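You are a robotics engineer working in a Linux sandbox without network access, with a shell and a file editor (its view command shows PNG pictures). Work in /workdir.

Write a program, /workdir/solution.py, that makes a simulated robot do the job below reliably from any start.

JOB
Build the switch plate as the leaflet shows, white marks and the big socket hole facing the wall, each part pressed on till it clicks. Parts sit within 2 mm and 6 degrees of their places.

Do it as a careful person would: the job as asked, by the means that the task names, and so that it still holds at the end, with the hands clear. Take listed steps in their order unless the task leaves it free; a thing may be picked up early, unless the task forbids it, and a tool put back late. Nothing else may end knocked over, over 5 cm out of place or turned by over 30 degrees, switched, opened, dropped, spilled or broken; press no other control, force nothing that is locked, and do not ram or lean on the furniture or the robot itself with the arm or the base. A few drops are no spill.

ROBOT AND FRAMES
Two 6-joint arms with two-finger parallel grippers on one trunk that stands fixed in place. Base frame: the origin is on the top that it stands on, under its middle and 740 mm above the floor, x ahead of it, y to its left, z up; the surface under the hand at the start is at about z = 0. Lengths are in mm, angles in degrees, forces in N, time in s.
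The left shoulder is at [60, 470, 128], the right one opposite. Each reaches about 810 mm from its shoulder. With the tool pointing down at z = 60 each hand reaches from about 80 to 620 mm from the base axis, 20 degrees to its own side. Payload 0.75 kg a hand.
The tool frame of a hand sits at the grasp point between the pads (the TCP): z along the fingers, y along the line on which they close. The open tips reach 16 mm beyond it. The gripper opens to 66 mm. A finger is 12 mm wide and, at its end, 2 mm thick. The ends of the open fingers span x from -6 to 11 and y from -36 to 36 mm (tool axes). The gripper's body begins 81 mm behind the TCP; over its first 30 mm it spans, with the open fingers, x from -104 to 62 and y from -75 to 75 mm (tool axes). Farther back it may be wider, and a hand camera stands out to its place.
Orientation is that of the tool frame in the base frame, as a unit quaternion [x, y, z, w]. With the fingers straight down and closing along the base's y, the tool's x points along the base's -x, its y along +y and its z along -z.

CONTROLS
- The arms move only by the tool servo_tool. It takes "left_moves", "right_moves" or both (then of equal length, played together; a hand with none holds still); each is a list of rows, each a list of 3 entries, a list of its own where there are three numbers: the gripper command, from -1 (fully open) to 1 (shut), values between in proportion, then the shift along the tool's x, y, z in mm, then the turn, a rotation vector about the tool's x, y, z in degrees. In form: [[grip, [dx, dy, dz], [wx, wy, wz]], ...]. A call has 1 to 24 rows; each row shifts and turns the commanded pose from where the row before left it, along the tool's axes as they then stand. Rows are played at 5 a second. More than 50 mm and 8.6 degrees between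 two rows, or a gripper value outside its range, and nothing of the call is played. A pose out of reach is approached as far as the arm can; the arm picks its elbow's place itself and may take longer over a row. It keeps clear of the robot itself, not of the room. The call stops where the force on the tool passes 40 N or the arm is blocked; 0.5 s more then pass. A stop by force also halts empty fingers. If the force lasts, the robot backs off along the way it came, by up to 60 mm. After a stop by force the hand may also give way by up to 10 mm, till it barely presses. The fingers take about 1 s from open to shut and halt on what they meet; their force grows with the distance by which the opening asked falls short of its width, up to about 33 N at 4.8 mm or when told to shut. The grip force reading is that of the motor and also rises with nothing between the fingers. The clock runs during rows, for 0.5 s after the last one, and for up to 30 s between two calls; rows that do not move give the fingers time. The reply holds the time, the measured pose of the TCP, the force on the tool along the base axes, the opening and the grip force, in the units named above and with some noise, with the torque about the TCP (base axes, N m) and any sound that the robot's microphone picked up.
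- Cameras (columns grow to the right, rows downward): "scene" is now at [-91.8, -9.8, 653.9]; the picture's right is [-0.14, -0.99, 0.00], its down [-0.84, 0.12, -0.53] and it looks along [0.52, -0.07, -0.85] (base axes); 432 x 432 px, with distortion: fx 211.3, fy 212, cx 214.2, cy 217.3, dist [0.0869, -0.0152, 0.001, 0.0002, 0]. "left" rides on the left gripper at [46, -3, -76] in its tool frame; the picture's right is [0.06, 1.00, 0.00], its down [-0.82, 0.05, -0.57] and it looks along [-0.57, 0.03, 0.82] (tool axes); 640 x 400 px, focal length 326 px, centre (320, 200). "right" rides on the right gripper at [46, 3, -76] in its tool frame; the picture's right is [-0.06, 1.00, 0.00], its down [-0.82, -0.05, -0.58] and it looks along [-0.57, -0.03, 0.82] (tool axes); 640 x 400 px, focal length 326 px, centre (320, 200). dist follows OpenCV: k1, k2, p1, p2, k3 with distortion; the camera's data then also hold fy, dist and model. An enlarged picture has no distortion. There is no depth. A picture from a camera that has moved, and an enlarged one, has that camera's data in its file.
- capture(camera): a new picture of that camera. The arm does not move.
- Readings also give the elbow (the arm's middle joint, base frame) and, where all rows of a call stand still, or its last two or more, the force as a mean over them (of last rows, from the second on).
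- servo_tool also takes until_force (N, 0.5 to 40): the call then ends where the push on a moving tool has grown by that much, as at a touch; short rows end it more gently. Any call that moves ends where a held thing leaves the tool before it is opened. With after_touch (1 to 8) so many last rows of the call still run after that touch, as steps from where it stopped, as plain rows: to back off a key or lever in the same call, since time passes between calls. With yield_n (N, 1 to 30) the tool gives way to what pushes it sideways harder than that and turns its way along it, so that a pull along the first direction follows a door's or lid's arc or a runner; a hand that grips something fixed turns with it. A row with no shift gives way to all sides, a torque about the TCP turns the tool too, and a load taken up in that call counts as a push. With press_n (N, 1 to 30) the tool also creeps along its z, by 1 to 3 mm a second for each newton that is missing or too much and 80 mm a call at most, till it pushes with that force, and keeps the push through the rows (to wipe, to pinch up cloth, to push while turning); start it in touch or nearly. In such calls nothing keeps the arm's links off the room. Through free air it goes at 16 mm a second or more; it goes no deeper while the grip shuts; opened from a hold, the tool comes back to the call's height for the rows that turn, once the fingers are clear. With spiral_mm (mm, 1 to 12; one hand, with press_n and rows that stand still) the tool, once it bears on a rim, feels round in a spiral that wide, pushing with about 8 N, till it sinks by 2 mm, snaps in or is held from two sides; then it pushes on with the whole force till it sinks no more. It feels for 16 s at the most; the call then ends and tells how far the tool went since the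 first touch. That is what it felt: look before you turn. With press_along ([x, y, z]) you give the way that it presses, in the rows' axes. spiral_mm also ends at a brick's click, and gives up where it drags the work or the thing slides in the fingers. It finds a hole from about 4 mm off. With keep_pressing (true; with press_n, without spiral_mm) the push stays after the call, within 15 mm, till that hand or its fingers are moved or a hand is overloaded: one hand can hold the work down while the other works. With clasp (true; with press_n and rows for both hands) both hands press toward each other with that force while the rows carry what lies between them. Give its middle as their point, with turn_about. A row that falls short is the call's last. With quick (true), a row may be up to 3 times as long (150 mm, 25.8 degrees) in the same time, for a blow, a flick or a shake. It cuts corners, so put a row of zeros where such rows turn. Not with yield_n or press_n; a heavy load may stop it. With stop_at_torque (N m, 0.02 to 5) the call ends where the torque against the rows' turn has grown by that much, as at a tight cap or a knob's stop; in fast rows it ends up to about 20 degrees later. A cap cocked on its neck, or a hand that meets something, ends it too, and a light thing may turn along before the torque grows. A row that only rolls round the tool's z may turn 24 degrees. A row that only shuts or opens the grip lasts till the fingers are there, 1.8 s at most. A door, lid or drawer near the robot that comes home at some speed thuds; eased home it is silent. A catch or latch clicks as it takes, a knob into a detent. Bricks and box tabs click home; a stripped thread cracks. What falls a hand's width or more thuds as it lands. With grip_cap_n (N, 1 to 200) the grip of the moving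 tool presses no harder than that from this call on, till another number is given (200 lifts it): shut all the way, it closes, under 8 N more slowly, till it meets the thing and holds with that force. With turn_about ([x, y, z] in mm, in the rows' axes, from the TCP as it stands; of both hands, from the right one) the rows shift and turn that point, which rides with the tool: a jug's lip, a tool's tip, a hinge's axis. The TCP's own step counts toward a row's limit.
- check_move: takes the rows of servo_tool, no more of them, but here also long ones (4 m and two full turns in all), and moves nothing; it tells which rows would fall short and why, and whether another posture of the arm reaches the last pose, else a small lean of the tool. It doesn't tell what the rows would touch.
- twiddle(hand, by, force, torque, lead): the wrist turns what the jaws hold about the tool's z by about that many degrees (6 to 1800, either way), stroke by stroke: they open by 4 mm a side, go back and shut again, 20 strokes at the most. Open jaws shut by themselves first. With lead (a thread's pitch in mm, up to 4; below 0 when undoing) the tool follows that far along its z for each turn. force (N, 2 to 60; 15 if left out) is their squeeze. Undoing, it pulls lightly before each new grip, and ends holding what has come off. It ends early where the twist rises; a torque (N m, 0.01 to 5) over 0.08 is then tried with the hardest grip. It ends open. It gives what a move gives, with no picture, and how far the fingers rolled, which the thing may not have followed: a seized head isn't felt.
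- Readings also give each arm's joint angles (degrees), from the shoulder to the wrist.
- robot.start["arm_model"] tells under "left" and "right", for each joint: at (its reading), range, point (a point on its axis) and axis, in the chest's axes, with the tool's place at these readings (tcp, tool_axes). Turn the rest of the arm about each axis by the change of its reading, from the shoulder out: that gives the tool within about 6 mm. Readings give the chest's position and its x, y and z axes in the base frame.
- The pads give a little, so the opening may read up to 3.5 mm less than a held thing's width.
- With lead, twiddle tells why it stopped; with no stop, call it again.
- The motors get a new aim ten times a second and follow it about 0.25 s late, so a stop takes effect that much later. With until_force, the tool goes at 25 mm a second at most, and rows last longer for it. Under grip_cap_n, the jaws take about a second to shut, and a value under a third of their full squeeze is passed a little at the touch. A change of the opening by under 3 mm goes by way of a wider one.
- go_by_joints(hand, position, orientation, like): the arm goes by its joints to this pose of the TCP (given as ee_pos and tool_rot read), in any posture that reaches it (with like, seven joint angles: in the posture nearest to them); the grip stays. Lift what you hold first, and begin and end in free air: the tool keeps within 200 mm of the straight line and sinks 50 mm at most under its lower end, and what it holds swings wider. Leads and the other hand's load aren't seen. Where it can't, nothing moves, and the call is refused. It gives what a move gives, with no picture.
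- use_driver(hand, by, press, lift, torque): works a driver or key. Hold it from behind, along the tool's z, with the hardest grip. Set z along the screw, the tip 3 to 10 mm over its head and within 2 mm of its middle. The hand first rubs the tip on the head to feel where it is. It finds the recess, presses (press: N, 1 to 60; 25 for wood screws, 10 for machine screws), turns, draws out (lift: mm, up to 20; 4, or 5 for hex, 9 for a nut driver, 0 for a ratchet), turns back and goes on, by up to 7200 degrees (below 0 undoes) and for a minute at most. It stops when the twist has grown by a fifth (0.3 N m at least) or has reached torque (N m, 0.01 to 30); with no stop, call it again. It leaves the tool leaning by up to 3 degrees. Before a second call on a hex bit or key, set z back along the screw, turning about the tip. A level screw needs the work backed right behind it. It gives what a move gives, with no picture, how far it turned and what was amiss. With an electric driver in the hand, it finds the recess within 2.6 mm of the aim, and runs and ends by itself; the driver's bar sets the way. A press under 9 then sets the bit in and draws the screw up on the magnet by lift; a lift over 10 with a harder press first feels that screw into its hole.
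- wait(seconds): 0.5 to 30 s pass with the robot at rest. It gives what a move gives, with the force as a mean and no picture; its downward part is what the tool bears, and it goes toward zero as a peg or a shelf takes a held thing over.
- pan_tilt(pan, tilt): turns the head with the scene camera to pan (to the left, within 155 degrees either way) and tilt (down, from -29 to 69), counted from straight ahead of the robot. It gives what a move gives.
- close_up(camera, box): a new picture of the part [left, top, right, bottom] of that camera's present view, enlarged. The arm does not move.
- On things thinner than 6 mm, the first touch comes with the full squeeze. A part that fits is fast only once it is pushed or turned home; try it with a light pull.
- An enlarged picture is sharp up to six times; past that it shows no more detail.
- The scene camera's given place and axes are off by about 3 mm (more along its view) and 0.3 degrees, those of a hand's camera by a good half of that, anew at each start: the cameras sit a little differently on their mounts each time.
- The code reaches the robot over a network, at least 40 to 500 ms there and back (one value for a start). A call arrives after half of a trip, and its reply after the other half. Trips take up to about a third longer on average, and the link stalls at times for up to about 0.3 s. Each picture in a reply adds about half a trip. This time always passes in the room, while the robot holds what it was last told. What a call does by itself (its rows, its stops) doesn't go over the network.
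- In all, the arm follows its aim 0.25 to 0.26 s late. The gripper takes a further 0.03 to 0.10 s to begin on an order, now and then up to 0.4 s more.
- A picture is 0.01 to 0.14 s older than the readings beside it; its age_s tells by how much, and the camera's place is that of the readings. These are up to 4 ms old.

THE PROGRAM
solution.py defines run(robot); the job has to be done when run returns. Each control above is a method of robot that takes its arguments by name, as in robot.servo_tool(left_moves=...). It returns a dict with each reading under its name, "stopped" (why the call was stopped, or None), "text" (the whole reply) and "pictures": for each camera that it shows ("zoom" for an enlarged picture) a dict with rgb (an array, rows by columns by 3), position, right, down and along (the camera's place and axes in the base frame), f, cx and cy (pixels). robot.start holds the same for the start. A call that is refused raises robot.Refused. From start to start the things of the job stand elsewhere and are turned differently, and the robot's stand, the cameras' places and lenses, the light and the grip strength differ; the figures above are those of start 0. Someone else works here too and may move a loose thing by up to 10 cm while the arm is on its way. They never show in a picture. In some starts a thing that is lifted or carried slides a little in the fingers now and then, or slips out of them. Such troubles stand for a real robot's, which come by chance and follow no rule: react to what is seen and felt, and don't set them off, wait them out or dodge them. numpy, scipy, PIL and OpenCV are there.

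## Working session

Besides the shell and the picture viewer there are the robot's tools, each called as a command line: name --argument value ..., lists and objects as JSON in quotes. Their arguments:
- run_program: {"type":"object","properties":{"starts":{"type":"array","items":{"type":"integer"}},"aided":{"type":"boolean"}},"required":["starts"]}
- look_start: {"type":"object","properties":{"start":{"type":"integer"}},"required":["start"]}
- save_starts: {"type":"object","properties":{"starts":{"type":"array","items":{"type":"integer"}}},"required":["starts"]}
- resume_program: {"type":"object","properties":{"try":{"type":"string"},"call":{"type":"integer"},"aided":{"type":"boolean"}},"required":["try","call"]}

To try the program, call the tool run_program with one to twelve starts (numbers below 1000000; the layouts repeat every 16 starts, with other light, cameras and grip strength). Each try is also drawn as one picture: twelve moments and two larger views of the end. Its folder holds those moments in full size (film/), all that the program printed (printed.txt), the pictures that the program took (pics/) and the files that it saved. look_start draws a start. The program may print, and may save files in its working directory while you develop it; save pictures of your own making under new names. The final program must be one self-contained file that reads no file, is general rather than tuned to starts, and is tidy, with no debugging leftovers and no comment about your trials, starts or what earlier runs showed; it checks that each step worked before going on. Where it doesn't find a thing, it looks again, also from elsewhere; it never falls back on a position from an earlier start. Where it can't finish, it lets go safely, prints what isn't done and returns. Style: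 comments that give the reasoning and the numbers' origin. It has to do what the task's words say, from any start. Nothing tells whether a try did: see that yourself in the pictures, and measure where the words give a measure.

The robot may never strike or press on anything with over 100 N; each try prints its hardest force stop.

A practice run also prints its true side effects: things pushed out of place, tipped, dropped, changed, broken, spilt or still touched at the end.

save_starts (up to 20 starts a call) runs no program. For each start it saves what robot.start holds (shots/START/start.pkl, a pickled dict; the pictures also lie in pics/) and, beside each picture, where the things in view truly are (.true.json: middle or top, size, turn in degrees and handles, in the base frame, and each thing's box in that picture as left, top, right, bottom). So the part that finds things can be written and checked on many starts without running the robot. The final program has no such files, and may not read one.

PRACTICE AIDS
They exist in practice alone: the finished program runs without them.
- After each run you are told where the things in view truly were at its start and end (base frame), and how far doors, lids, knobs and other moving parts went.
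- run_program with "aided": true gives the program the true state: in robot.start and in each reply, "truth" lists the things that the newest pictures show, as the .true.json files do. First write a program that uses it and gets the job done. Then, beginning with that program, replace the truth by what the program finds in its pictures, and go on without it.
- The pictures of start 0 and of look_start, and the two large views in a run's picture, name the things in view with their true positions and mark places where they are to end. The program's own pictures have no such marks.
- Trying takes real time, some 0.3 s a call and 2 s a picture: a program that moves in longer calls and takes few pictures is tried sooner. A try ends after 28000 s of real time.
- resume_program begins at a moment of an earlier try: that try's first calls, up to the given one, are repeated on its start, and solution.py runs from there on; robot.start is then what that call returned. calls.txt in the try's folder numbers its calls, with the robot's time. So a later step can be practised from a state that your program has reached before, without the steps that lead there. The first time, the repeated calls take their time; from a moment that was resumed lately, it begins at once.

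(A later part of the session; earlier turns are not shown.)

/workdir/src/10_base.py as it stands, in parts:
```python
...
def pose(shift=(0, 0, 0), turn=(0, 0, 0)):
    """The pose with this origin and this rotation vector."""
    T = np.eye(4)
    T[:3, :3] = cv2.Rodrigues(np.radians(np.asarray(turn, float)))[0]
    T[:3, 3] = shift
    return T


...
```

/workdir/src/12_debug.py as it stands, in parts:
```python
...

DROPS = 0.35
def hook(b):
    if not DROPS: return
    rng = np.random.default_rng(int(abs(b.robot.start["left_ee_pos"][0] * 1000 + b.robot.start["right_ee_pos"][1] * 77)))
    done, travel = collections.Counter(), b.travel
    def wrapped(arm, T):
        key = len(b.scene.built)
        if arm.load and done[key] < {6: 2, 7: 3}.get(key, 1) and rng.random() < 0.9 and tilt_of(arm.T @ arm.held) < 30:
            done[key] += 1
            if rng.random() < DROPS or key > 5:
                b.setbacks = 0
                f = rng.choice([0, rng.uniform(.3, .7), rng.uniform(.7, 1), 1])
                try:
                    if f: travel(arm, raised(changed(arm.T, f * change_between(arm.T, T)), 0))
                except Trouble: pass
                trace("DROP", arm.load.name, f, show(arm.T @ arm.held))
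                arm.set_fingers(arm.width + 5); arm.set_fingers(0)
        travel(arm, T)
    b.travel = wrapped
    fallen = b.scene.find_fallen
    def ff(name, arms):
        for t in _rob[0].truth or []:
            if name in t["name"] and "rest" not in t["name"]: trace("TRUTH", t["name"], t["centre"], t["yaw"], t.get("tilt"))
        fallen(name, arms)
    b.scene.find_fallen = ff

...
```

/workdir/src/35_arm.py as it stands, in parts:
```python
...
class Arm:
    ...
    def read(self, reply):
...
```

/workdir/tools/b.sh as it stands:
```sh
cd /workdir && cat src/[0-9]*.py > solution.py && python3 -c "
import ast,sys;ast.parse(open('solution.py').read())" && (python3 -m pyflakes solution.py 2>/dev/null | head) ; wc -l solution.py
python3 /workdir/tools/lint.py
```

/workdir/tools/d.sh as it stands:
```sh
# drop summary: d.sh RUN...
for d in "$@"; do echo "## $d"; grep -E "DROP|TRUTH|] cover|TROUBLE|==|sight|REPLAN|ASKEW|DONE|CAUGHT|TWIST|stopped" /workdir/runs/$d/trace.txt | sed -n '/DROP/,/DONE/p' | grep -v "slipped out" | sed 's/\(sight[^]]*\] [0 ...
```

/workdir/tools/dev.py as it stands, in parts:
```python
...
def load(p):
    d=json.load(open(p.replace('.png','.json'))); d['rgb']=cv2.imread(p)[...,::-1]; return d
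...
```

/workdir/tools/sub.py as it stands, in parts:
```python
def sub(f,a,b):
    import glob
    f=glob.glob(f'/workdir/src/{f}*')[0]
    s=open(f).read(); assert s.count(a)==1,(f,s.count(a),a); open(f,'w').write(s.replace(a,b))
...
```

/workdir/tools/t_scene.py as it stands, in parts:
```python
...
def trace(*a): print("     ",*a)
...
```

run_program --starts '[5,6,8,11,2,13]' --aided true

```text
start 5: the program ran to its end; ended at 1529 s after 1008 calls; force stops 0; side effects: none; picture: runs/027_start5/film.png
truly, at the start (base frame, mm): socket module middle [640.0, 178.0, 18.0], turned 167.0 degrees; red switch module middle [361.0, -275.0, 19.0], turned 118.0 degrees; blue switch module middle [276.0, 107.0, 19.0], turned -81.0 degrees; fan regulator module middle [329.0, -364.0, 23.0], turned -9.0 degrees; black switch module middle [553.0, 65.0, 19.0], turned 119.0 degrees; black switch module middle [400.0, -427.0, 19.0], turned 120.0 degrees; fan knob middle [334.0, 246.0, 8.0], turned 166.0 degrees; cover plate middle [534.0, -112.0, 21.0], turned -93.0 degrees; cover rest middle [534.0, -112.0, 8.0], turned -93.0 degrees; switch plate leaflet middle [699.0, -146.0, 133.0], turned -90.0 degrees
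truly, at the end (base frame, mm): socket module middle [390.0, -32.0, 40.0], turned -90.0 degrees; red switch module middle [390.0, -66.0, 41.0], turned -90.0 degrees; blue switch module middle [390.0, -89.0, 40.0], turned -90.0 degrees; fan regulator module middle [390.0, -122.0, 45.0], turned -90.0 degrees; black switch module middle [390.0, -156.0, 40.0], turned -90.0 degrees; black switch module middle [390.0, -179.0, 40.0], turned -90.0 degrees; fan knob middle [390.0, -122.0, 66.0], turned -91.0 degrees; cover plate middle [390.0, -100.0, 51.0], turned -90.0 degrees
Setback: the regulator isn't where it was
Setback: the cover has slipped out of the fingers
Setback: the cover has slipped out of the fingers
Setback: the cover has slipped out of the fingers

start 6: the program ran to its end; ended at 1504 s after 941 calls; force stops 0; side effects: none; picture: runs/027_start6/film.png
truly, at the start (base frame, mm): socket module middle [440.0, 111.0, 18.0], turned -50.0 degrees; red switch module middle [398.0, -367.0, 19.0], turned 102.0 degrees; blue switch module middle [206.0, -198.0, 19.0], turned -76.0 degrees; fan regulator module middle [233.0, -348.0, 23.0], turned -38.0 degrees; black switch module middle [193.0, -88.0, 19.0], turned -15.0 degrees; black switch module middle [401.0, -451.0, 19.0], turned 124.0 degrees; fan knob middle [326.0, 200.0, 8.0], turned 149.0 degrees; cover plate middle [481.0, -100.0, 17.0], turned 81.0 degrees; cover rest middle [483.0, -147.0, 8.0], turned -93.0 degrees; switch plate leaflet middle [663.0, -95.0, 133.0], turned -89.0 degrees
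truly, at the end (base frame, mm): socket module middle [340.0, -82.0, 40.0], turned -90.0 degrees; red switch module middle [340.0, -116.0, 40.0], turned -90.0 degrees; blue switch module middle [340.0, -139.0, 41.0], turned -90.0 degrees; fan regulator module middle [340.0, -172.0, 45.0], turned -90.0 degrees; black switch module middle [340.0, -206.0, 40.0], turned -90.0 degrees; black switch module middle [340.0, -229.0, 41.0], turned -90.0 degrees; fan knob middle [340.0, -172.0, 66.0], turned -91.0 degrees; cover plate middle [340.0, -150.0, 51.0], turned 90.0 degrees
Setback: the socket has slipped out of the fingers
Setback: the blue switch has slipped out of the fingers
Setback: the knob has slipped out of the fingers
Setback: the knob has slipped out of the fingers
Setback: the knob isn't where it was
Setback: the cover has slipped out of the fingers
Setback: the cover has slipped out of the fingers

start 8: the program ran to its end; ended at 1543 s after 1168 calls; force stops 0; side effects: none; picture: runs/027_start8/film.png
truly, at the start (base frame, mm): socket module middle [474.0, 62.0, 18.0], turned 53.0 degrees; red switch module middle [286.0, -542.0, 19.0], turned 139.0 degrees; blue switch module middle [455.0, 203.0, 19.0], turned 92.0 degrees; fan regulator module middle [553.0, -370.0, 23.0], turned 68.0 degrees; black switch module middle [267.0, -67.0, 19.0], turned -104.0 degrees; black switch module middle [413.0, -464.0, 19.0], turned -65.0 degrees; fan knob middle [402.0, 64.0, 8.0], turned -146.0 degrees; cover plate middle [310.0, -283.0, 12.0], turned 126.0 degrees; cover rest middle [535.0, -150.0, 8.0], turned -90.0 degrees; switch plate leaflet middle [732.0, -202.0, 133.0], turned -90.0 degrees
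truly, at the end (base frame, mm): socket module middle [390.0, -83.0, 40.0], turned -90.0 degrees; red switch module middle [390.0, -116.0, 40.0], turned -90.0 degrees; blue switch module middle [390.0, -139.0, 40.0], turned -90.0 degrees; fan regulator module middle [390.0, -172.0, 45.0], turned -90.0 degrees; black switch module middle [390.0, -206.0, 40.0], turned -90.0 degrees; black switch module middle [390.0, -229.0, 41.0], turned -90.0 degrees; fan knob middle [390.0, -173.0, 66.0], turned -90.0 degrees; cover plate middle [390.0, -150.0, 51.0], turned -90.0 degrees
Setback: the socket has slipped out of the fingers
Setback: the regulator has slipped out of the fingers
Setback: the knob has slipped out of the fingers
Setback: the knob is nowhere to be seen
Setback: the knob has slipped out of the fingers
Setback: the knob isn't where it was
Setback: the cover has slipped out of the fingers
Setback: the cover has slipped out of the fingers
Setback: no hand can get at the cover
Setback: the cover has slipped out of the fingers

start 11: the program ran to its end; ended at 1467 s after 1023 calls; force stops 0; side effects: none; picture: runs/027_start11/film.png
truly, at the start (base frame, mm): socket module middle [417.0, 120.0, 18.0], turned 7.0 degrees; red switch module middle [264.0, -69.0, 19.0], turned 95.0 degrees; blue switch module middle [179.0, 51.0, 19.0], turned -66.0 degrees; fan regulator module middle [341.0, -500.0, 23.0], turned -172.0 degrees; black switch module middle [227.0, -129.0, 19.0], turned -159.0 degrees; black switch module middle [221.0, -317.0, 19.0], turned 158.0 degrees; fan knob middle [296.0, 45.0, 8.0], turned -98.0 degrees; cover plate middle [407.0, -330.0, 12.0], turned -14.0 degrees; cover rest middle [522.0, -147.0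, 8.0], turned -90.0 degrees; switch plate leaflet middle [702.0, -93.0, 133.0], turned -88.0 degrees
truly, at the end (base frame, mm): socket module middle [390.0, -83.0, 40.0], turned -90.0 degrees; red switch module middle [390.0, -116.0, 40.0], turned -90.0 degrees; blue switch module middle [390.0, -139.0, 40.0], turned -90.0 degrees; fan regulator module middle [390.0, -172.0, 45.0], turned -90.0 degrees; black switch module middle [390.0, -206.0, 40.0], turned -90.0 degrees; black switch module middle [390.0, -229.0, 41.0], turned -90.0 degrees; fan knob middle [390.0, -173.0, 66.0], turned -91.0 degrees; cover plate middle [390.0, -150.0, 51.0], turned 90.0 degrees
Setback: the red switch has slipped out of the fingers
Setback: the red switch isn't where it was
Setback: the knob has slipped out of the fingers
Setback: the knob isn't where it was
Setback: the knob has slipped out of the fingers
Setback: the cover has slipped out of the fingers

start 2: the program ran to its end; ended at 1409 s after 1064 calls; force stops 0; side effects: none; picture: runs/027_start2/film.png
truly, at the start (base frame, mm): socket module middle [577.0, 148.0, 18.0], turned 81.0 degrees; red switch module middle [495.0, -282.0, 19.0], turned 138.0 degrees; blue switch module middle [206.0, 91.0, 19.0], turned 9.0 degrees; fan regulator module middle [453.0, -420.0, 23.0], turned 2.0 degrees; black switch module middle [197.0, -125.0, 19.0], turned 9.0 degrees; black switch module middle [355.0, -429.0, 19.0], turned -156.0 degrees; fan knob middle [327.0, 125.0, 8.0], turned -70.0 degrees; cover plate middle [480.0, -50.0, 20.0], turned 97.0 degrees; cover rest middle [524.0, -73.0, 8.0], turned -88.0 degrees; switch plate leaflet middle [721.0, -148.0, 133.0], turned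 -87.0 degrees
truly, at the end (base frame, mm): socket module middle [390.0, -82.0, 40.0], turned -90.0 degrees; red switch module middle [390.0, -116.0, 41.0], turned -90.0 degrees; blue switch module middle [390.0, -139.0, 40.0], turned -90.0 degrees; fan regulator module middle [390.0, -172.0, 45.0], turned -90.0 degrees; black switch module middle [390.0, -206.0, 40.0], turned -90.0 degrees; black switch module middle [390.0, -229.0, 40.0], turned -90.0 degrees; fan knob middle [390.0, -172.0, 66.0], turned -91.0 degrees; cover plate middle [390.0, -150.0, 51.0], turned 90.0 degrees
Setback: the black switch has slipped out of the fingers
Setback: the knob has slipped out of the fingers
Setback: the knob has slipped out of the fingers
Setback: the cover has slipped out of the fingers
Setback: the cover has slipped out of the fingers
Setback: the cover has slipped out of the fingers

start 13: the program ran to its end; ended at 1509 s after 1068 calls; force stops 0; side effects: none; picture: runs/027_start13/film.png
truly, at the start (base frame, mm): socket module middle [272.0, -102.0, 18.0], turned -35.0 degrees; red switch module middle [279.0, -224.0, 19.0], turned 48.0 degrees; blue switch module middle [242.0, 94.0, 19.0], turned -113.0 degrees; fan regulator module middle [471.0, -391.0, 23.0], turned 54.0 degrees; black switch module middle [343.0, 139.0, 19.0], turned 146.0 degrees; black switch module middle [345.0, -315.0, 19.0], turned 107.0 degrees; fan knob middle [482.0, 203.0, 8.0], turned -153.0 degrees; cover plate middle [512.0, 33.0, 15.0], turned 81.0 degrees; cover rest middle [532.0, -139.0, 8.0], turned -84.0 degrees; switch plate leaflet middle [731.0, -94.0, 133.0], turned -91.0 degrees
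truly, at the end (base frame, mm): socket module middle [390.0, -32.0, 40.0], turned -90.0 degrees; red switch module middle [390.0, -66.0, 41.0], turned -90.0 degrees; blue switch module middle [390.0, -89.0, 41.0], turned -90.0 degrees; fan regulator module middle [390.0, -123.0, 45.0], turned -90.0 degrees; black switch module middle [390.0, -179.0, 40.0], turned -90.0 degrees; black switch module middle [390.0, -156.0, 40.0], turned -90.0 degrees; fan knob middle [390.0, -123.0, 66.0], turned -91.0 degrees; cover plate middle [390.0, -100.0, 51.0], turned 90.0 degrees
Setback: the red switch has slipped out of the fingers
Setback: the regulator has slipped out of the fingers
Setback: the knob has slipped out of the fingers
Setback: the knob has slipped out of the fingers
Setback: the cover has slipped out of the fingers
Setback: the cover has slipped out of the fingers
```

```bash
cd /workdir && grep -E "TWIST|ASKEW|CAUGHT|REPLAN|DONE.*False|stopped" runs/027_*/trace.txt | cut -c1-170 | head -40; sh tools/d.sh 027_start8 | tail -50
```

```text
runs/027_start11/trace.txt:[815] REPLAN knob None
runs/027_start2/trace.txt:[885] REPLAN cover None
runs/027_start5/trace.txt:[953] CAUGHT cover (0, 0) [ 1.73 -0.68 11.63 -0.51 -0.1  -0.06]
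runs/027_start6/trace.txt:[321] REPLAN blue switch None
runs/027_start6/trace.txt:[883] ASKEW cover
runs/027_start8/trace.txt:[452] ASKEW regulator
runs/027_start8/trace.txt:[796] ASKEW knob
runs/027_start8/trace.txt:[870] REPLAN knob None
runs/027_start8/trace.txt:[1010] ASKEW cover
runs/027_start8/trace.txt:[1047] ASKEW cover
[743] DROP knob 0.95 [ 390.51 -160.91 100.52 -0.3 -0.94 -93.12]
[754] cover False 0.99 351 [ 310.92 -281.16 5.56 -5.81 -11.61 125.42] 10.54
[754] TRUTH fan knob [382.0, -159.0, 70.0] -111.0 26
[760] cover False 0.99 352 [ 310.91 -281.28 5.51 -5.84 -11.65 125.42] 10.57
[768] cover False 0.97 347 [ 313.49 -282.03 5.52 -6.03 -11.64 125.41] 10.64
[777] cover False 1.0 355 [ 308.47 -281.78 4.92 -5.67 -11.6 125.43] 10.47
[786] cover False 0.97 347 [ 310.97 -282.6 5.48 -5.98 -11.58 125.4 ] 10.57
[789] TROUBLE the knob is nowhere to be seen
[796] sight knob [0.36, 0.41, 0.85] 109 [ 383.11 -162.19 64.59] 27.31
[796] ASKEW knob
[796] == knob 27
[799] sight knob [0.88, 0.88] 113 [ 382.45 -161.67 62.84] 25.79
[802] sight knob [0.97, 0.97] 124 [ 383.04 -161.61 63.01] 25.74
[811] DROP knob 1.0 [ 391.32 -172.11 96.81 -0.19 -1.08 -90.52]
[825] sight knob [0.21, 0.32] 16 [ 371.79 -186.9 41.9 ] 9.72
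[825] TROUBLE the knob isn't where it was
[837] cover False 0.99 351 [ 310.91 -281.24 5.44 -5.9 -11.67 125.41] 10.6
[838] TRUTH fan knob [616.0, -229.0, 13.0] 102.0 90
[838] == relay knob right [152.48 -27.74 13. -15.69 89. 15.69] 20
[841] sight knob [0.89, 0.89] 73 [ 606.52 -230.83 15.28] 91.8
[843] sight knob [0.94, 0.94] 75 [ 606.07 -231.02 15.81] 91.64
[866] cover False 0.99 354 [ 310.92 -281.27 5.51 -5.83 -11.64 125.42] 10.56
[867] TRUTH fan knob [156.0, -18.0, 13.0] -70.0 90
[867] == relay knob left [ 185. -25. 0. -0. -0. -120.] 42
[870] sight knob [0.92, 0.92] 118 [147.74 -18.22 16.93] 90.22
[870] REPLAN knob None
[874] == relay knob left [160. 50. 0. 0. 0. -80.] 51
[878] sight knob [0.81, 0.86] 110 [149.26 -18.35 14.94] 90.45
[880] sight knob [0.98, 0.98] 125 [149.17 -18.38 14.46] 89.75
[902] cover False 0.99 351 [ 310.91 -281.25 5.45 -5.88 -11.65 125.41] 10.59
[903] == knob 0
[906] sight knob [0.8, 0.82] 105 [159.06 46.47 -3.79] 0.51
[908] sight knob [0.99, 1.0] 128 [159.27 45.82 -3.47] 0.18
[970] DONE knob True
[997] DROP cover 1.0 [ 388.76 -151.64 102.04 -0.17 -0.97 -90.64]
[1010] ASKEW cover
[1010] == cover 10
[1014] sight cover [0.97, 0.97] 228 [ 389.08 -153.25 56.52] 9.74
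[1022] sight cover [0.99, 0.99] 144 [ 389.71 -152.9 57.23] 9.82
[1033] DROP cover 0.0 [ 388.99 -153.78 120.53 8.78 6.17 90.22]
[1047] sight cover [0.96, 1.0, 0.96] 72 [ 407.1 -146.63 18.72] 5.22
[1047] TROUBLE no hand can get at the cover
[1060] cover False 0.94 370 [ 304.92 -161.87 6.89 -8.02 -7.34 91.95] 9.74
[1063] sight cover [0.97, 0.97] 233 [ 304.19 -162.65 7.9 ] 10.38
[1065] sight cover [0.93, 0.93] 166 [ 304.59 -163.15 7.92] 10.49
[1079] DROP cover 0.8 [ 372.05 -152.94 91.55 0.7 -2.45 -89.91]
[1092] cover False 0.98 389 [ 302.74 -148.31 6.88 -8. -7.71 89.87] 10.0
[1096] sight cover [0.97, 0.97] 230 [ 302.3 -149.25 7.39] 10.7
[1098] sight cover [0.94, 0.94] 168 [ 302.65 -149.68 7.66] 10.94
[1157] DONE cover True
```

View /workdir/runs/027_start8/film.png

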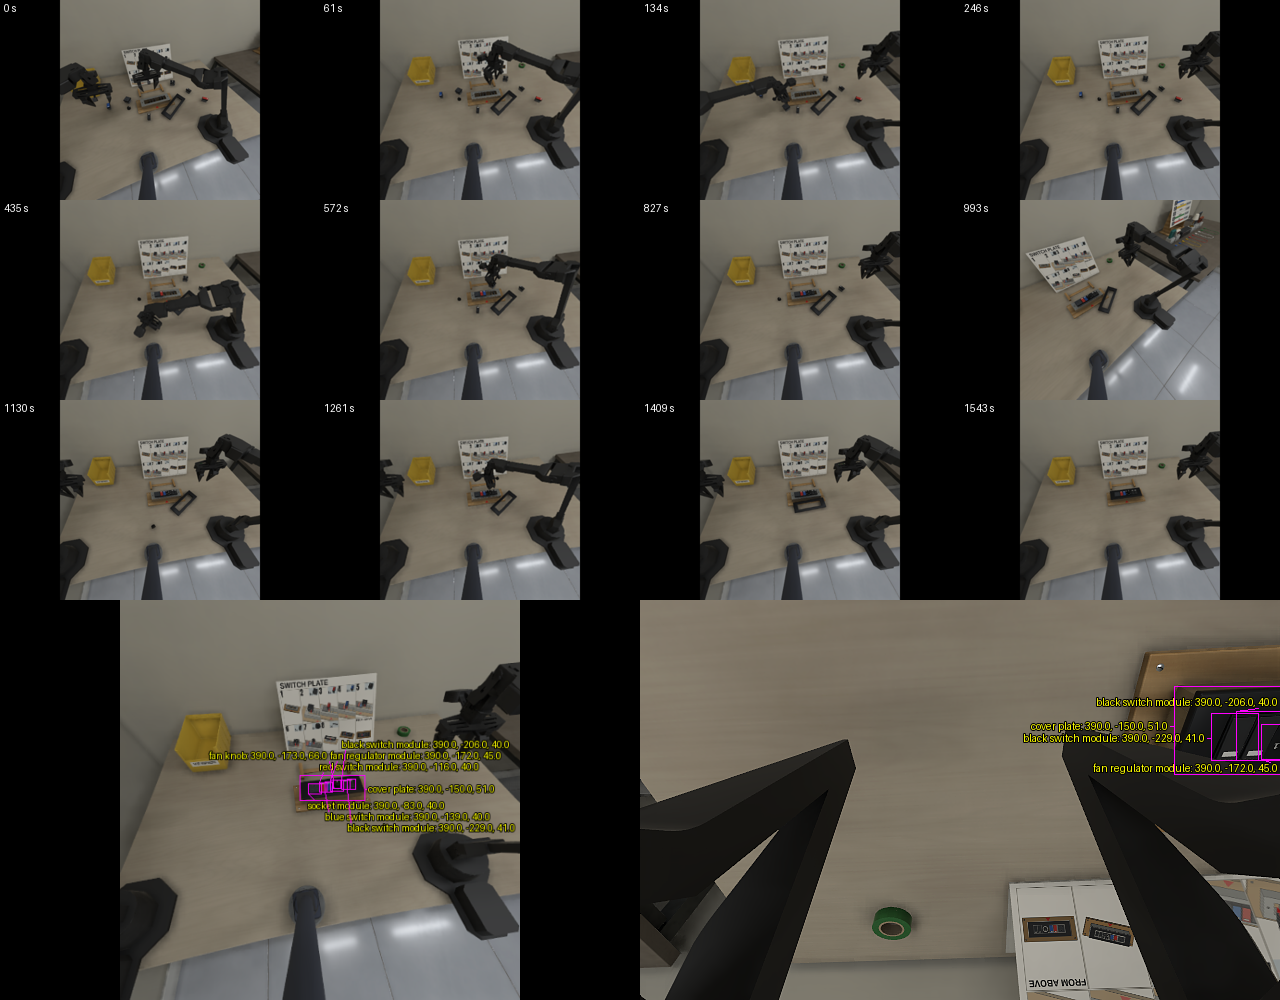

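```bash
cd /workdir; ls shots | tr '\n' ' '; cat tools/lint.py; cat tools/sub.py
```

```text
0 1 10 11 12 13 14 15 2 3 4 5 6 7 8 9 import symtable,builtins,sys,ast
src=open('/workdir/solution.py').read(); top=symtable.symtable(src,'s','exec')
known={s.get_name() for s in top.get_symbols() if s.is_assigned() or s.is_imported() or s.is_namespace()}|set(dir(builtins))
def walk(t):
    for s in t.get_symbols():
        if s.is_referenced() and s.is_global() and s.get_name() not in known: print('UNDEFINED',s.get_name(),'in',t.get_name(),t.get_lineno())
    for c in t.get_children(): walk(c)
walk(top)
tree=ast.parse(src)
if len(sys.argv)>1:
    used={n.id for n in ast.walk(tree) if isinstance(n,ast.Name) and isinstance(n.ctx,ast.Load)}|{n.attr for n in ast.walk(tree) if isinstance(n,ast.Attribute) and isinstance(n.ctx,ast.Load)}
    for n in ast.walk(tree):
        if isinstance(n,(ast.FunctionDef,ast.ClassDef)) and n.name not in used and not n.name.startswith('__'): print('unused def',n.name)
        if isinstance(n,ast.Attribute) and isinstance(n.ctx,ast.Store) and n.attr not in used: print('unused attr',n.attr)
        if isinstance(n,ast.FunctionDef):
            loads={m.id for m in ast.walk(n) if isinstance(m,ast.Name) and isinstance(m.ctx,ast.Load)}
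            for x in {m.id for m in ast.walk(n) if isinstance(m,ast.Name) and isinstance(m.ctx,ast.Store)}|{a.arg for a in n.args.args}:
                if x not in loads and x not in('_','self'): print('unused local',x,'in',n.name)
    for s in top.get_symbols():
        if s.is_assigned() and s.get_name() not in used: print('unused global',s.get_name())
def sub(f,a,b):
    import glob
    f=glob.glob(f'/workdir/src/{f}*')[0]
    s=open(f).read(); assert s.count(a)==1,(f,s.count(a),a); open(f,'w').write(s.replace(a,b))
def between(f,a,b,new):
    import glob
    f=glob.glob(f'/workdir/src/{f}*')[0]
    s=open(f).read(); i=s.index(a); j=s.index(b,i) if b else len(s); open(f,'w').write(s[:i]+new+s[j:])
```

```bash
cd /workdir && cp -r src src_ctx5 && sed -i 's/^DROPS = 0.35/DROPS = 0/' src/12_debug.py && sh tools/b.sh && time python3 tools/t_scene.py 2>&1 | tail -40 | cut -c1-200
```

```text
1961 solution.py
     [('reg', 100, 65), ('soc', 98, 83), ('swi', 96, 42), ('swi', 99, 44), ('swi', 99, 48), ('swi', 99, 44), ('kno', 90, 21)]
      cover False 0.9946808510638298 374 [440.49 -95.4   19.41   0.39   0.33  84.51] 0.45955343800227905
3 7 5.7 8 soc 1/-0 red 2/1 blu 2/1 reg 2/-0 bla 2/1 bla 3/0 kno 2/1 cov 3/1 t0/0 z3 bin[5, 10] []
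     [('soc', 100, 81), ('swi', 97, 31), ('reg', 99, 68), ('swi', 100, 41), ('swi', 98, 46), ('kno', 95, 22), ('swi', 96, 46)]
      cover False 0.9425981873111783 312 [ 493.52 -103.93   16.66   -3.02   -2.55   88.89] 3.5709559149311043
4 7 6.6 8 soc 7/-0 red 11/-1 blu 6/0 reg 6/0 bla 7/-1 bla 8/-0 kno 6/-0 cov 6/-0 t4/3 z2 []
     [('reg', 93, 60), ('soc', 100, 69), ('swi', 100, 43), ('swi', 99, 55), ('swi', 99, 45), ('kno', 88, 25), ('swi', 96, 51)]
      cover False 0.9389312977099237 369 [ 531.6  -114.28   18.82    0.1     0.59   86.51] 0.5396064032761375
5 9 6.4 8 soc 2/0 red 5/0 blu 2/-0 reg 6/1 bla 2/0 bla 7/0 kno 3/1 cov 3/-0 t1/0 z2 [[723.0, -533.0]]
     [('soc', 100, 78), ('reg', 100, 60), ('swi', 96, 34), ('swi', 100, 43), ('swi', 94, 44), ('kno', 90, 17), ('swi', 99, 55), ('kno', 48, 41)]
      cover False 0.9770408163265306 383 [479.74 -91.25  15.7    3.35  -2.6   82.01] 3.892746751099775
6 9 6.6 8 soc 8/0 red 7/1 blu 5/0 reg 5/1 bla 6/1 bla 7/1 kno 9/1 cov 9/1 t4/4 z3 []
     [('soc', 100, 79), ('reg', 97, 59), ('swi', 100, 38), ('swi', 98, 47), ('swi', 99, 41), ('swi', 100, 45), ('kno', 91, 22), ('swi', 42, 37)]
      cover False 0.9607843137254902 343 [ 502.86 -121.72   13.21   -0.06    0.76   80.46] 0.7029251067634517
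7 10 6.4 8 soc 12/0 red 11/-1 blu 13/-1 reg 12/0 bla 13/-0 bla 12/-0 kno 12/-1 cov 13/-1 t1/0 z-3 [[720.0, -538.0]]
     [('soc', 99, 53), ('reg', 92, 63), ('swi', 97, 45), ('swi', 98, 40), ('swi', 99, 42), ('swi', 97, 50), ('kno', 95, 21), ('kno', 45, 40)]
      cover False 0.9747191011235955 347 [ 313.34 -283.4     4.4    -5.94  -11.69  125.52] 10.634528976745626
8 7 5.2 7 soc 3/-0 MISSING red switch module blu 3/-0 reg 1/-0 bla 1/0 bla 1/-1 kno 2/1 cov 3/-0 t11/10 z-3 []
     [('soc', 100, 74), ('reg', 96, 62), ('swi', 99, 41), ('swi', 98, 37), ('swi', 100, 52), ('kno', 94, 28)]
      cover False 0.9898477157360406 390 [379.64 -25.18  10.08   3.41  -3.12 100.32] 4.055041087978809
9 9 6.1 8 soc 2/-0 red 1/-0 blu 5/-0 reg 2/-0 bla 5/-2 bla 2/-0 kno 7/-2 cov 7/-1 t4/4 z-4 bin[10, 0] []
     [('soc', 93, 53), ('reg', 91, 55), ('swi', 98, 45), ('swi', 99, 43), ('swi', 83, 40), ('swi', 97, 52), ('kno', 91, 23)]
      cover False 0.9541984732824428 375 [472.79 -32.9   12.87   0.31   0.67  97.92] 0.6479778627014312
10 7 6.8 8 soc 7/-1 red 8/1 blu 6/-1 reg 7/-0 bla 7/-0 bla 7/-0 kno 5/-0 cov 5/-0 t1/0 z-4 bin[0, 0] []
     [('soc', 94, 54), ('reg', 100, 71), ('swi', 99, 46), ('swi', 95, 43), ('swi', 99, 44), ('kno', 90, 23), ('swi', 94, 52)]
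      cover False 0.9416243654822335 371 [ 411.2  -332.15    4.54   -2.41  -15.72  165.76] 10.882689892306658
11 8 5.6 8 soc 4/-0 red 2/0 blu 2/-0 reg 2/0 bla 2/-0 bla 1/0 kno 2/0 cov 5/0 t11/10 z-3 []
     [('soc', 97, 70), ('swi', 99, 43), ('swi', 97, 43), ('reg', 100, 64), ('swi', 100, 42), ('swi', 91, 41), ('kno', 88, 22)]
      cover False 0.9088607594936708 359 [347.   -94.11  10.67  -5.86  -1.16  88.1 ] 5.406417377005401
12 10 6.3 8 soc 6/0 red 4/0 blu 6/0 reg 5/1 bla 6/1 bla 5/-0 kno 7/-1 cov 5/0 t5/6 z0 bin[0, 10] [[550.0, -481.0]]
     [('soc', 99, 77), ('swi', 90, 36), ('reg', 99, 57), ('kno', 45, 35), ('kno', 91, 14), ('swi', 98, 49), ('swi', 99, 54), ('swi', 96, 40)]
      cover False 0.9923664122137404 390 [513.73  34.5    9.    -3.8    3.27  81.66] 4.598401165646063
13 9 7.0 8 soc 2/1 red 2/0 blu 2/0 reg 2/-0 bla 2/0 bla 2/1 kno 2/2 cov 2/1 t5/5 z-1 [[715.0, -524.0]]
     [('soc', 96, 64), ('reg', 100, 67), ('swi', 100, 37), ('swi', 99, 42), ('swi', 94, 43), ('swi', 95, 51), ('kno', 49, 44), ('kno', 91, 22)]
      cover False 0.9949367088607595 393 [207.92 -47.54   1.84  -0.07   0.41 116.44] 0.3466293578899435
14 6 7.8 8 soc 6/0 red 3/0 blu 7/-0 reg 4/0 bla 6/-0 bla 3/-0 kno 5/-2 cov 4/-1 t0/0 z1 [[717.0, -528.0]]
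     [('soc', 100, 76), ('reg', 100, 69), ('swi', 100, 42), ('swi', 99, 41), ('swi', 100, 46), ('swi', 98, 54), ('kno', 91, 33), ('kno', 54, 42)]
      cover False 0.9567430025445293 376 [ 467.63 -163.99   10.84   -1.98    3.52   89.64] 3.6402698952594807
15 9 6.3 8 soc 3/-0 red 3/-0 blu 3/0 reg 4/-0 bla 4/-0 bla 3/0 kno 3/2 cov 3/-0 t4/3 z-2 []
     [('soc', 100, 78), ('reg', 99, 67), ('swi', 99, 44), ('swi', 95, 46), ('swi', 81, 41), ('kno', 90, 22), ('swi', 99, 46)]
real	1m53.863s
user	2m11.834s
sys	0m2.662s
```

```bash
cd /workdir && python3 - <<'EOF'
exec(open('tools/sub.py').read())
sub('12','''def hook(b):
''','''TWIST = 1
def hook(b):
    if TWIST:
        engage = b.engage
        r = np.random.default_rng(int(abs(b.robot.start["left_ee_pos"][0] * 1000)))
        def turned(place):
            if b.right.load.form == "knob":
                a = r.choice([-1, 1]) * r.uniform(4, 14); trace("TWIST-TEST", a)
                place = place @ pose(turn=(0, 0, a))
            engage(place)
        b.engage = turned
''')
EOF
sh tools/b.sh
```

```text
1971 solution.py
```

run_program --starts '[1,9,14,7]' --aided true

```text
start 1: the program ran to its end; ended at 1263 s after 911 calls; force stops 0; side effects: none; picture: runs/028_start1/film.png
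truly, at the start (base frame, mm): socket module middle [503.0, 162.0, 18.0], turned -174.0 degrees; red switch module middle [448.0, -356.0, 19.0], turned 42.0 degrees; blue switch module middle [170.0, 203.0, 19.0], turned -3.0 degrees; fan regulator module middle [247.0, -474.0, 23.0], turned 167.0 degrees; black switch module middle [352.0, 140.0, 19.0], turned -42.0 degrees; black switch module middle [223.0, -348.0, 19.0], turned 52.0 degrees; fan knob middle [355.0, 46.0, 8.0], turned 94.0 degrees; cover plate middle [479.0, -13.0, 19.0], turned 77.0 degrees; cover rest middle [498.0, -143.0, 8.0], turned -88.0 degrees; parts bin middle [670.0, 350.0, 63.0], turned -90.0 degrees; switch plate leaflet middle [671.0, -160.0, 133.0], turned -92.0 degrees
truly, at the end (base frame, mm): socket module middle [340.0, -82.0, 40.0], turned -90.0 degrees; red switch module middle [340.0, -116.0, 40.0], turned -90.0 degrees; blue switch module middle [340.0, -139.0, 40.0], turned -90.0 degrees; fan regulator module middle [340.0, -172.0, 45.0], turned -90.0 degrees; black switch module middle [340.0, -229.0, 40.0], turned -90.0 degrees; black switch module middle [340.0, -206.0, 40.0], turned -90.0 degrees; fan knob middle [340.0, -172.0, 66.0], turned -89.0 degrees; cover plate middle [340.0, -150.0, 51.0], turned 90.0 degrees
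Setback: the socket isn't where it was

start 9: the program ran to its end; ended at 1050 s after 814 calls; force stops 0; side effects: none; picture: runs/028_start9/film.png
truly, at the start (base frame, mm): socket module middle [53.0, -112.0, 18.0], turned -93.0 degrees; red switch module middle [91.0, -267.0, 19.0], turned 103.0 degrees; blue switch module middle [222.0, 107.0, 19.0], turned 45.0 degrees; fan regulator module middle [120.0, -186.0, 23.0], turned 35.0 degrees; black switch module middle [113.0, 27.0, 19.0], turned 119.0 degrees; black switch module middle [295.0, -301.0, 19.0], turned 38.0 degrees; fan knob middle [391.0, 182.0, 8.0], turned 26.0 degrees; cover plate middle [374.0, -21.0, 19.0], turned -79.0 degrees; cover rest middle [376.0, -91.0, 8.0], turned -91.0 degrees; switch plate leaflet middle [582.0, -84.0, 133.0], turned -91.0 degrees; parts bin middle [570.0, 400.0, 63.0], turned -90.0 degrees
truly, at the end (base frame, mm): socket module middle [240.0, -32.0, 40.0], turned -90.0 degrees; red switch module middle [240.0, -66.0, 40.0], turned -90.0 degrees; blue switch module middle [240.0, -89.0, 40.0], turned -90.0 degrees; fan regulator module middle [240.0, -122.0, 45.0], turned -90.0 degrees; black switch module middle [240.0, -156.0, 40.0], turned -90.0 degrees; black switch module middle [240.0, -179.0, 41.0], turned -90.0 degrees; fan knob middle [240.0, -122.0, 66.0], turned -91.0 degrees; cover plate middle [240.0, -100.0, 51.0], turned 90.0 degrees; parts bin middle [570.0, 400.0, 63.0], turned -90.0 degrees; insulating tape middle [570.0, -550.0, 10.0], turned -90.0 degrees

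start 14: the program ran to its end; ended at 1388 s after 893 calls; force stops 0; side effects: none; picture: runs/028_start14/film.png
truly, at the start (base frame, mm): socket module middle [352.0, 113.0, 18.0], turned -155.0 degrees; red switch module middle [449.0, -450.0, 19.0], turned -154.0 degrees; blue switch module middle [466.0, 145.0, 19.0], turned -158.0 degrees; fan regulator module middle [470.0, -382.0, 23.0], turned -170.0 degrees; black switch module middle [579.0, 63.0, 19.0], turned 44.0 degrees; black switch module middle [433.0, -314.0, 19.0], turned -101.0 degrees; fan knob middle [286.0, 39.0, 8.0], turned 11.0 degrees; cover plate middle [206.0, -51.0, 5.0], turned -63.0 degrees; cover rest middle [535.0, -100.0, 8.0], turned -90.0 degrees; switch plate leaflet middle [713.0, -211.0, 133.0], turned -95.0 degrees
truly, at the end (base frame, mm): socket module middle [390.0, -32.0, 40.0], turned -90.0 degrees; red switch module middle [390.0, -66.0, 41.0], turned -90.0 degrees; blue switch module middle [390.0, -89.0, 40.0], turned -90.0 degrees; fan regulator module middle [390.0, -122.0, 45.0], turned -90.0 degrees; black switch module middle [390.0, -179.0, 40.0], turned -90.0 degrees; black switch module middle [390.0, -156.0, 40.0], turned -90.0 degrees; fan knob middle [390.0, -122.0, 66.0], turned -90.0 degrees; cover plate middle [390.0, -100.0, 51.0], turned 90.0 degrees

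start 7: the program ran to its end; ended at 1517 s after 869 calls; force stops 0; side effects: none; picture: runs/028_start7/film.png
truly, at the start (base frame, mm): socket module middle [118.0, 85.0, 18.0], turned -3.0 degrees; red switch module middle [196.0, -157.0, 19.0], turned 133.0 degrees; blue switch module middle [516.0, 78.0, 19.0], turned 47.0 degrees; fan regulator module middle [504.0, -349.0, 23.0], turned 69.0 degrees; black switch module middle [250.0, 230.0, 19.0], turned 109.0 degrees; black switch module middle [294.0, -267.0, 19.0], turned 96.0 degrees; fan knob middle [192.0, 9.0, 8.0], turned -45.0 degrees; cover plate middle [504.0, -109.0, 21.0], turned -99.0 degrees; cover rest middle [524.0, -99.0, 8.0], turned -90.0 degrees; switch plate leaflet middle [713.0, -72.0, 133.0], turned -95.0 degrees
truly, at the end (base frame, mm): socket module middle [390.0, -32.0, 40.0], turned -90.0 degrees; red switch module middle [390.0, -66.0, 40.0], turned -90.0 degrees; blue switch module middle [390.0, -89.0, 40.0], turned -90.0 degrees; fan regulator module middle [390.0, -122.0, 45.0], turned -90.0 degrees; black switch module middle [390.0, -179.0, 40.0], turned -90.0 degrees; black switch module middle [390.0, -156.0, 40.0], turned -90.0 degrees; fan knob middle [390.0, -122.0, 66.0], turned -90.0 degrees; cover plate middle [390.0, -100.0, 51.0], turned -90.0 degrees
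```

```bash
cd /workdir && for d in runs/028_*; do echo "## $d"; sed -n '/TWIST-TEST/,/DONE knob/p' $d/trace.txt | grep -E "TWIST|inspect|ENGAGED|CAUGHT|PRESSED|DONE|>>" | cut -c1-150; done
```

```text
## runs/028_start1
[745] TWIST-TEST -5.02
[778] ENGAGED [ 0.04  0.39  4.49 -0.52 -0.96  0.19]
[785] inspect knob 0.98 [ 0.18 -0.01  1.29 -0.67 -0.35 -4.61]
[803] TWISTED 4.61 [-0.01  0.08 -0.3   0.05  0.05  0.18]
[810] inspect knob 0.98 [ 0.46 -0.02  1.29 -0.73 -0.43  0.06]
[821]   >> servo_tool None ['heard: snap']
[821] PRESSED knob -0.2 12 9.8 0
[823] DONE knob True
## runs/028_start14
[736] TWIST-TEST 13.2
[762] ENGAGED [-0.23 -0.29  4.98 -1.03 -0.27 -0.25]
[769] inspect knob 0.95 [ 0.02 -0.31  1.88 -0.54  0.29 11.74]
[785] TWISTED -11.74 [ 0.32  0.54 -0.19  0.24  0.25 -0.05]
[792] inspect knob 0.97 [ 0.44 -0.02  1.57 -0.31  0.27  0.55]
[804]   >> servo_tool None ['heard: snap']
[804] PRESSED knob -0.18 12 16.0 0
[806] DONE knob True
## runs/028_start7
[702] TWIST-TEST -5.67
[733] ENGAGED [ 0.29 -0.55  4.21 -1.14 -1.25 -0.13]
[740] inspect knob 0.95 [-0.03 -0.    1.41 -0.03  0.34 -6.43]
[758] TWISTED 6.43 [ 0.16  0.11 -0.01 -0.16  0.08 -0.12]
[765] inspect knob 0.96 [ 0.07  0.21  1.64 -0.13  0.63  0.74]
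[777]   >> servo_tool None ['heard: snap']
[778] PRESSED knob -0.21 9 15.5 0
[780] DONE knob True
## runs/028_start9
[644] TWIST-TEST 7.16
[681] ENGAGED [ 0.08 -0.32  5.99 -0.9  -0.48  0.13]
[688] inspect knob 0.98 [ 0.21  0.28  1.73 -0.42  0.28  7.  ]
[706] TWISTED -7.0 [ 0.14  0.56 -0.    0.01 -0.04  0.11]
[713] inspect knob 0.97 [ 0.35 -0.17  1.93 -0.43  0.27 -0.44]
[726]   >> servo_tool None ['heard: snap']
[726] PRESSED knob 0.01 9 12.3 0
[728] DONE knob True
```

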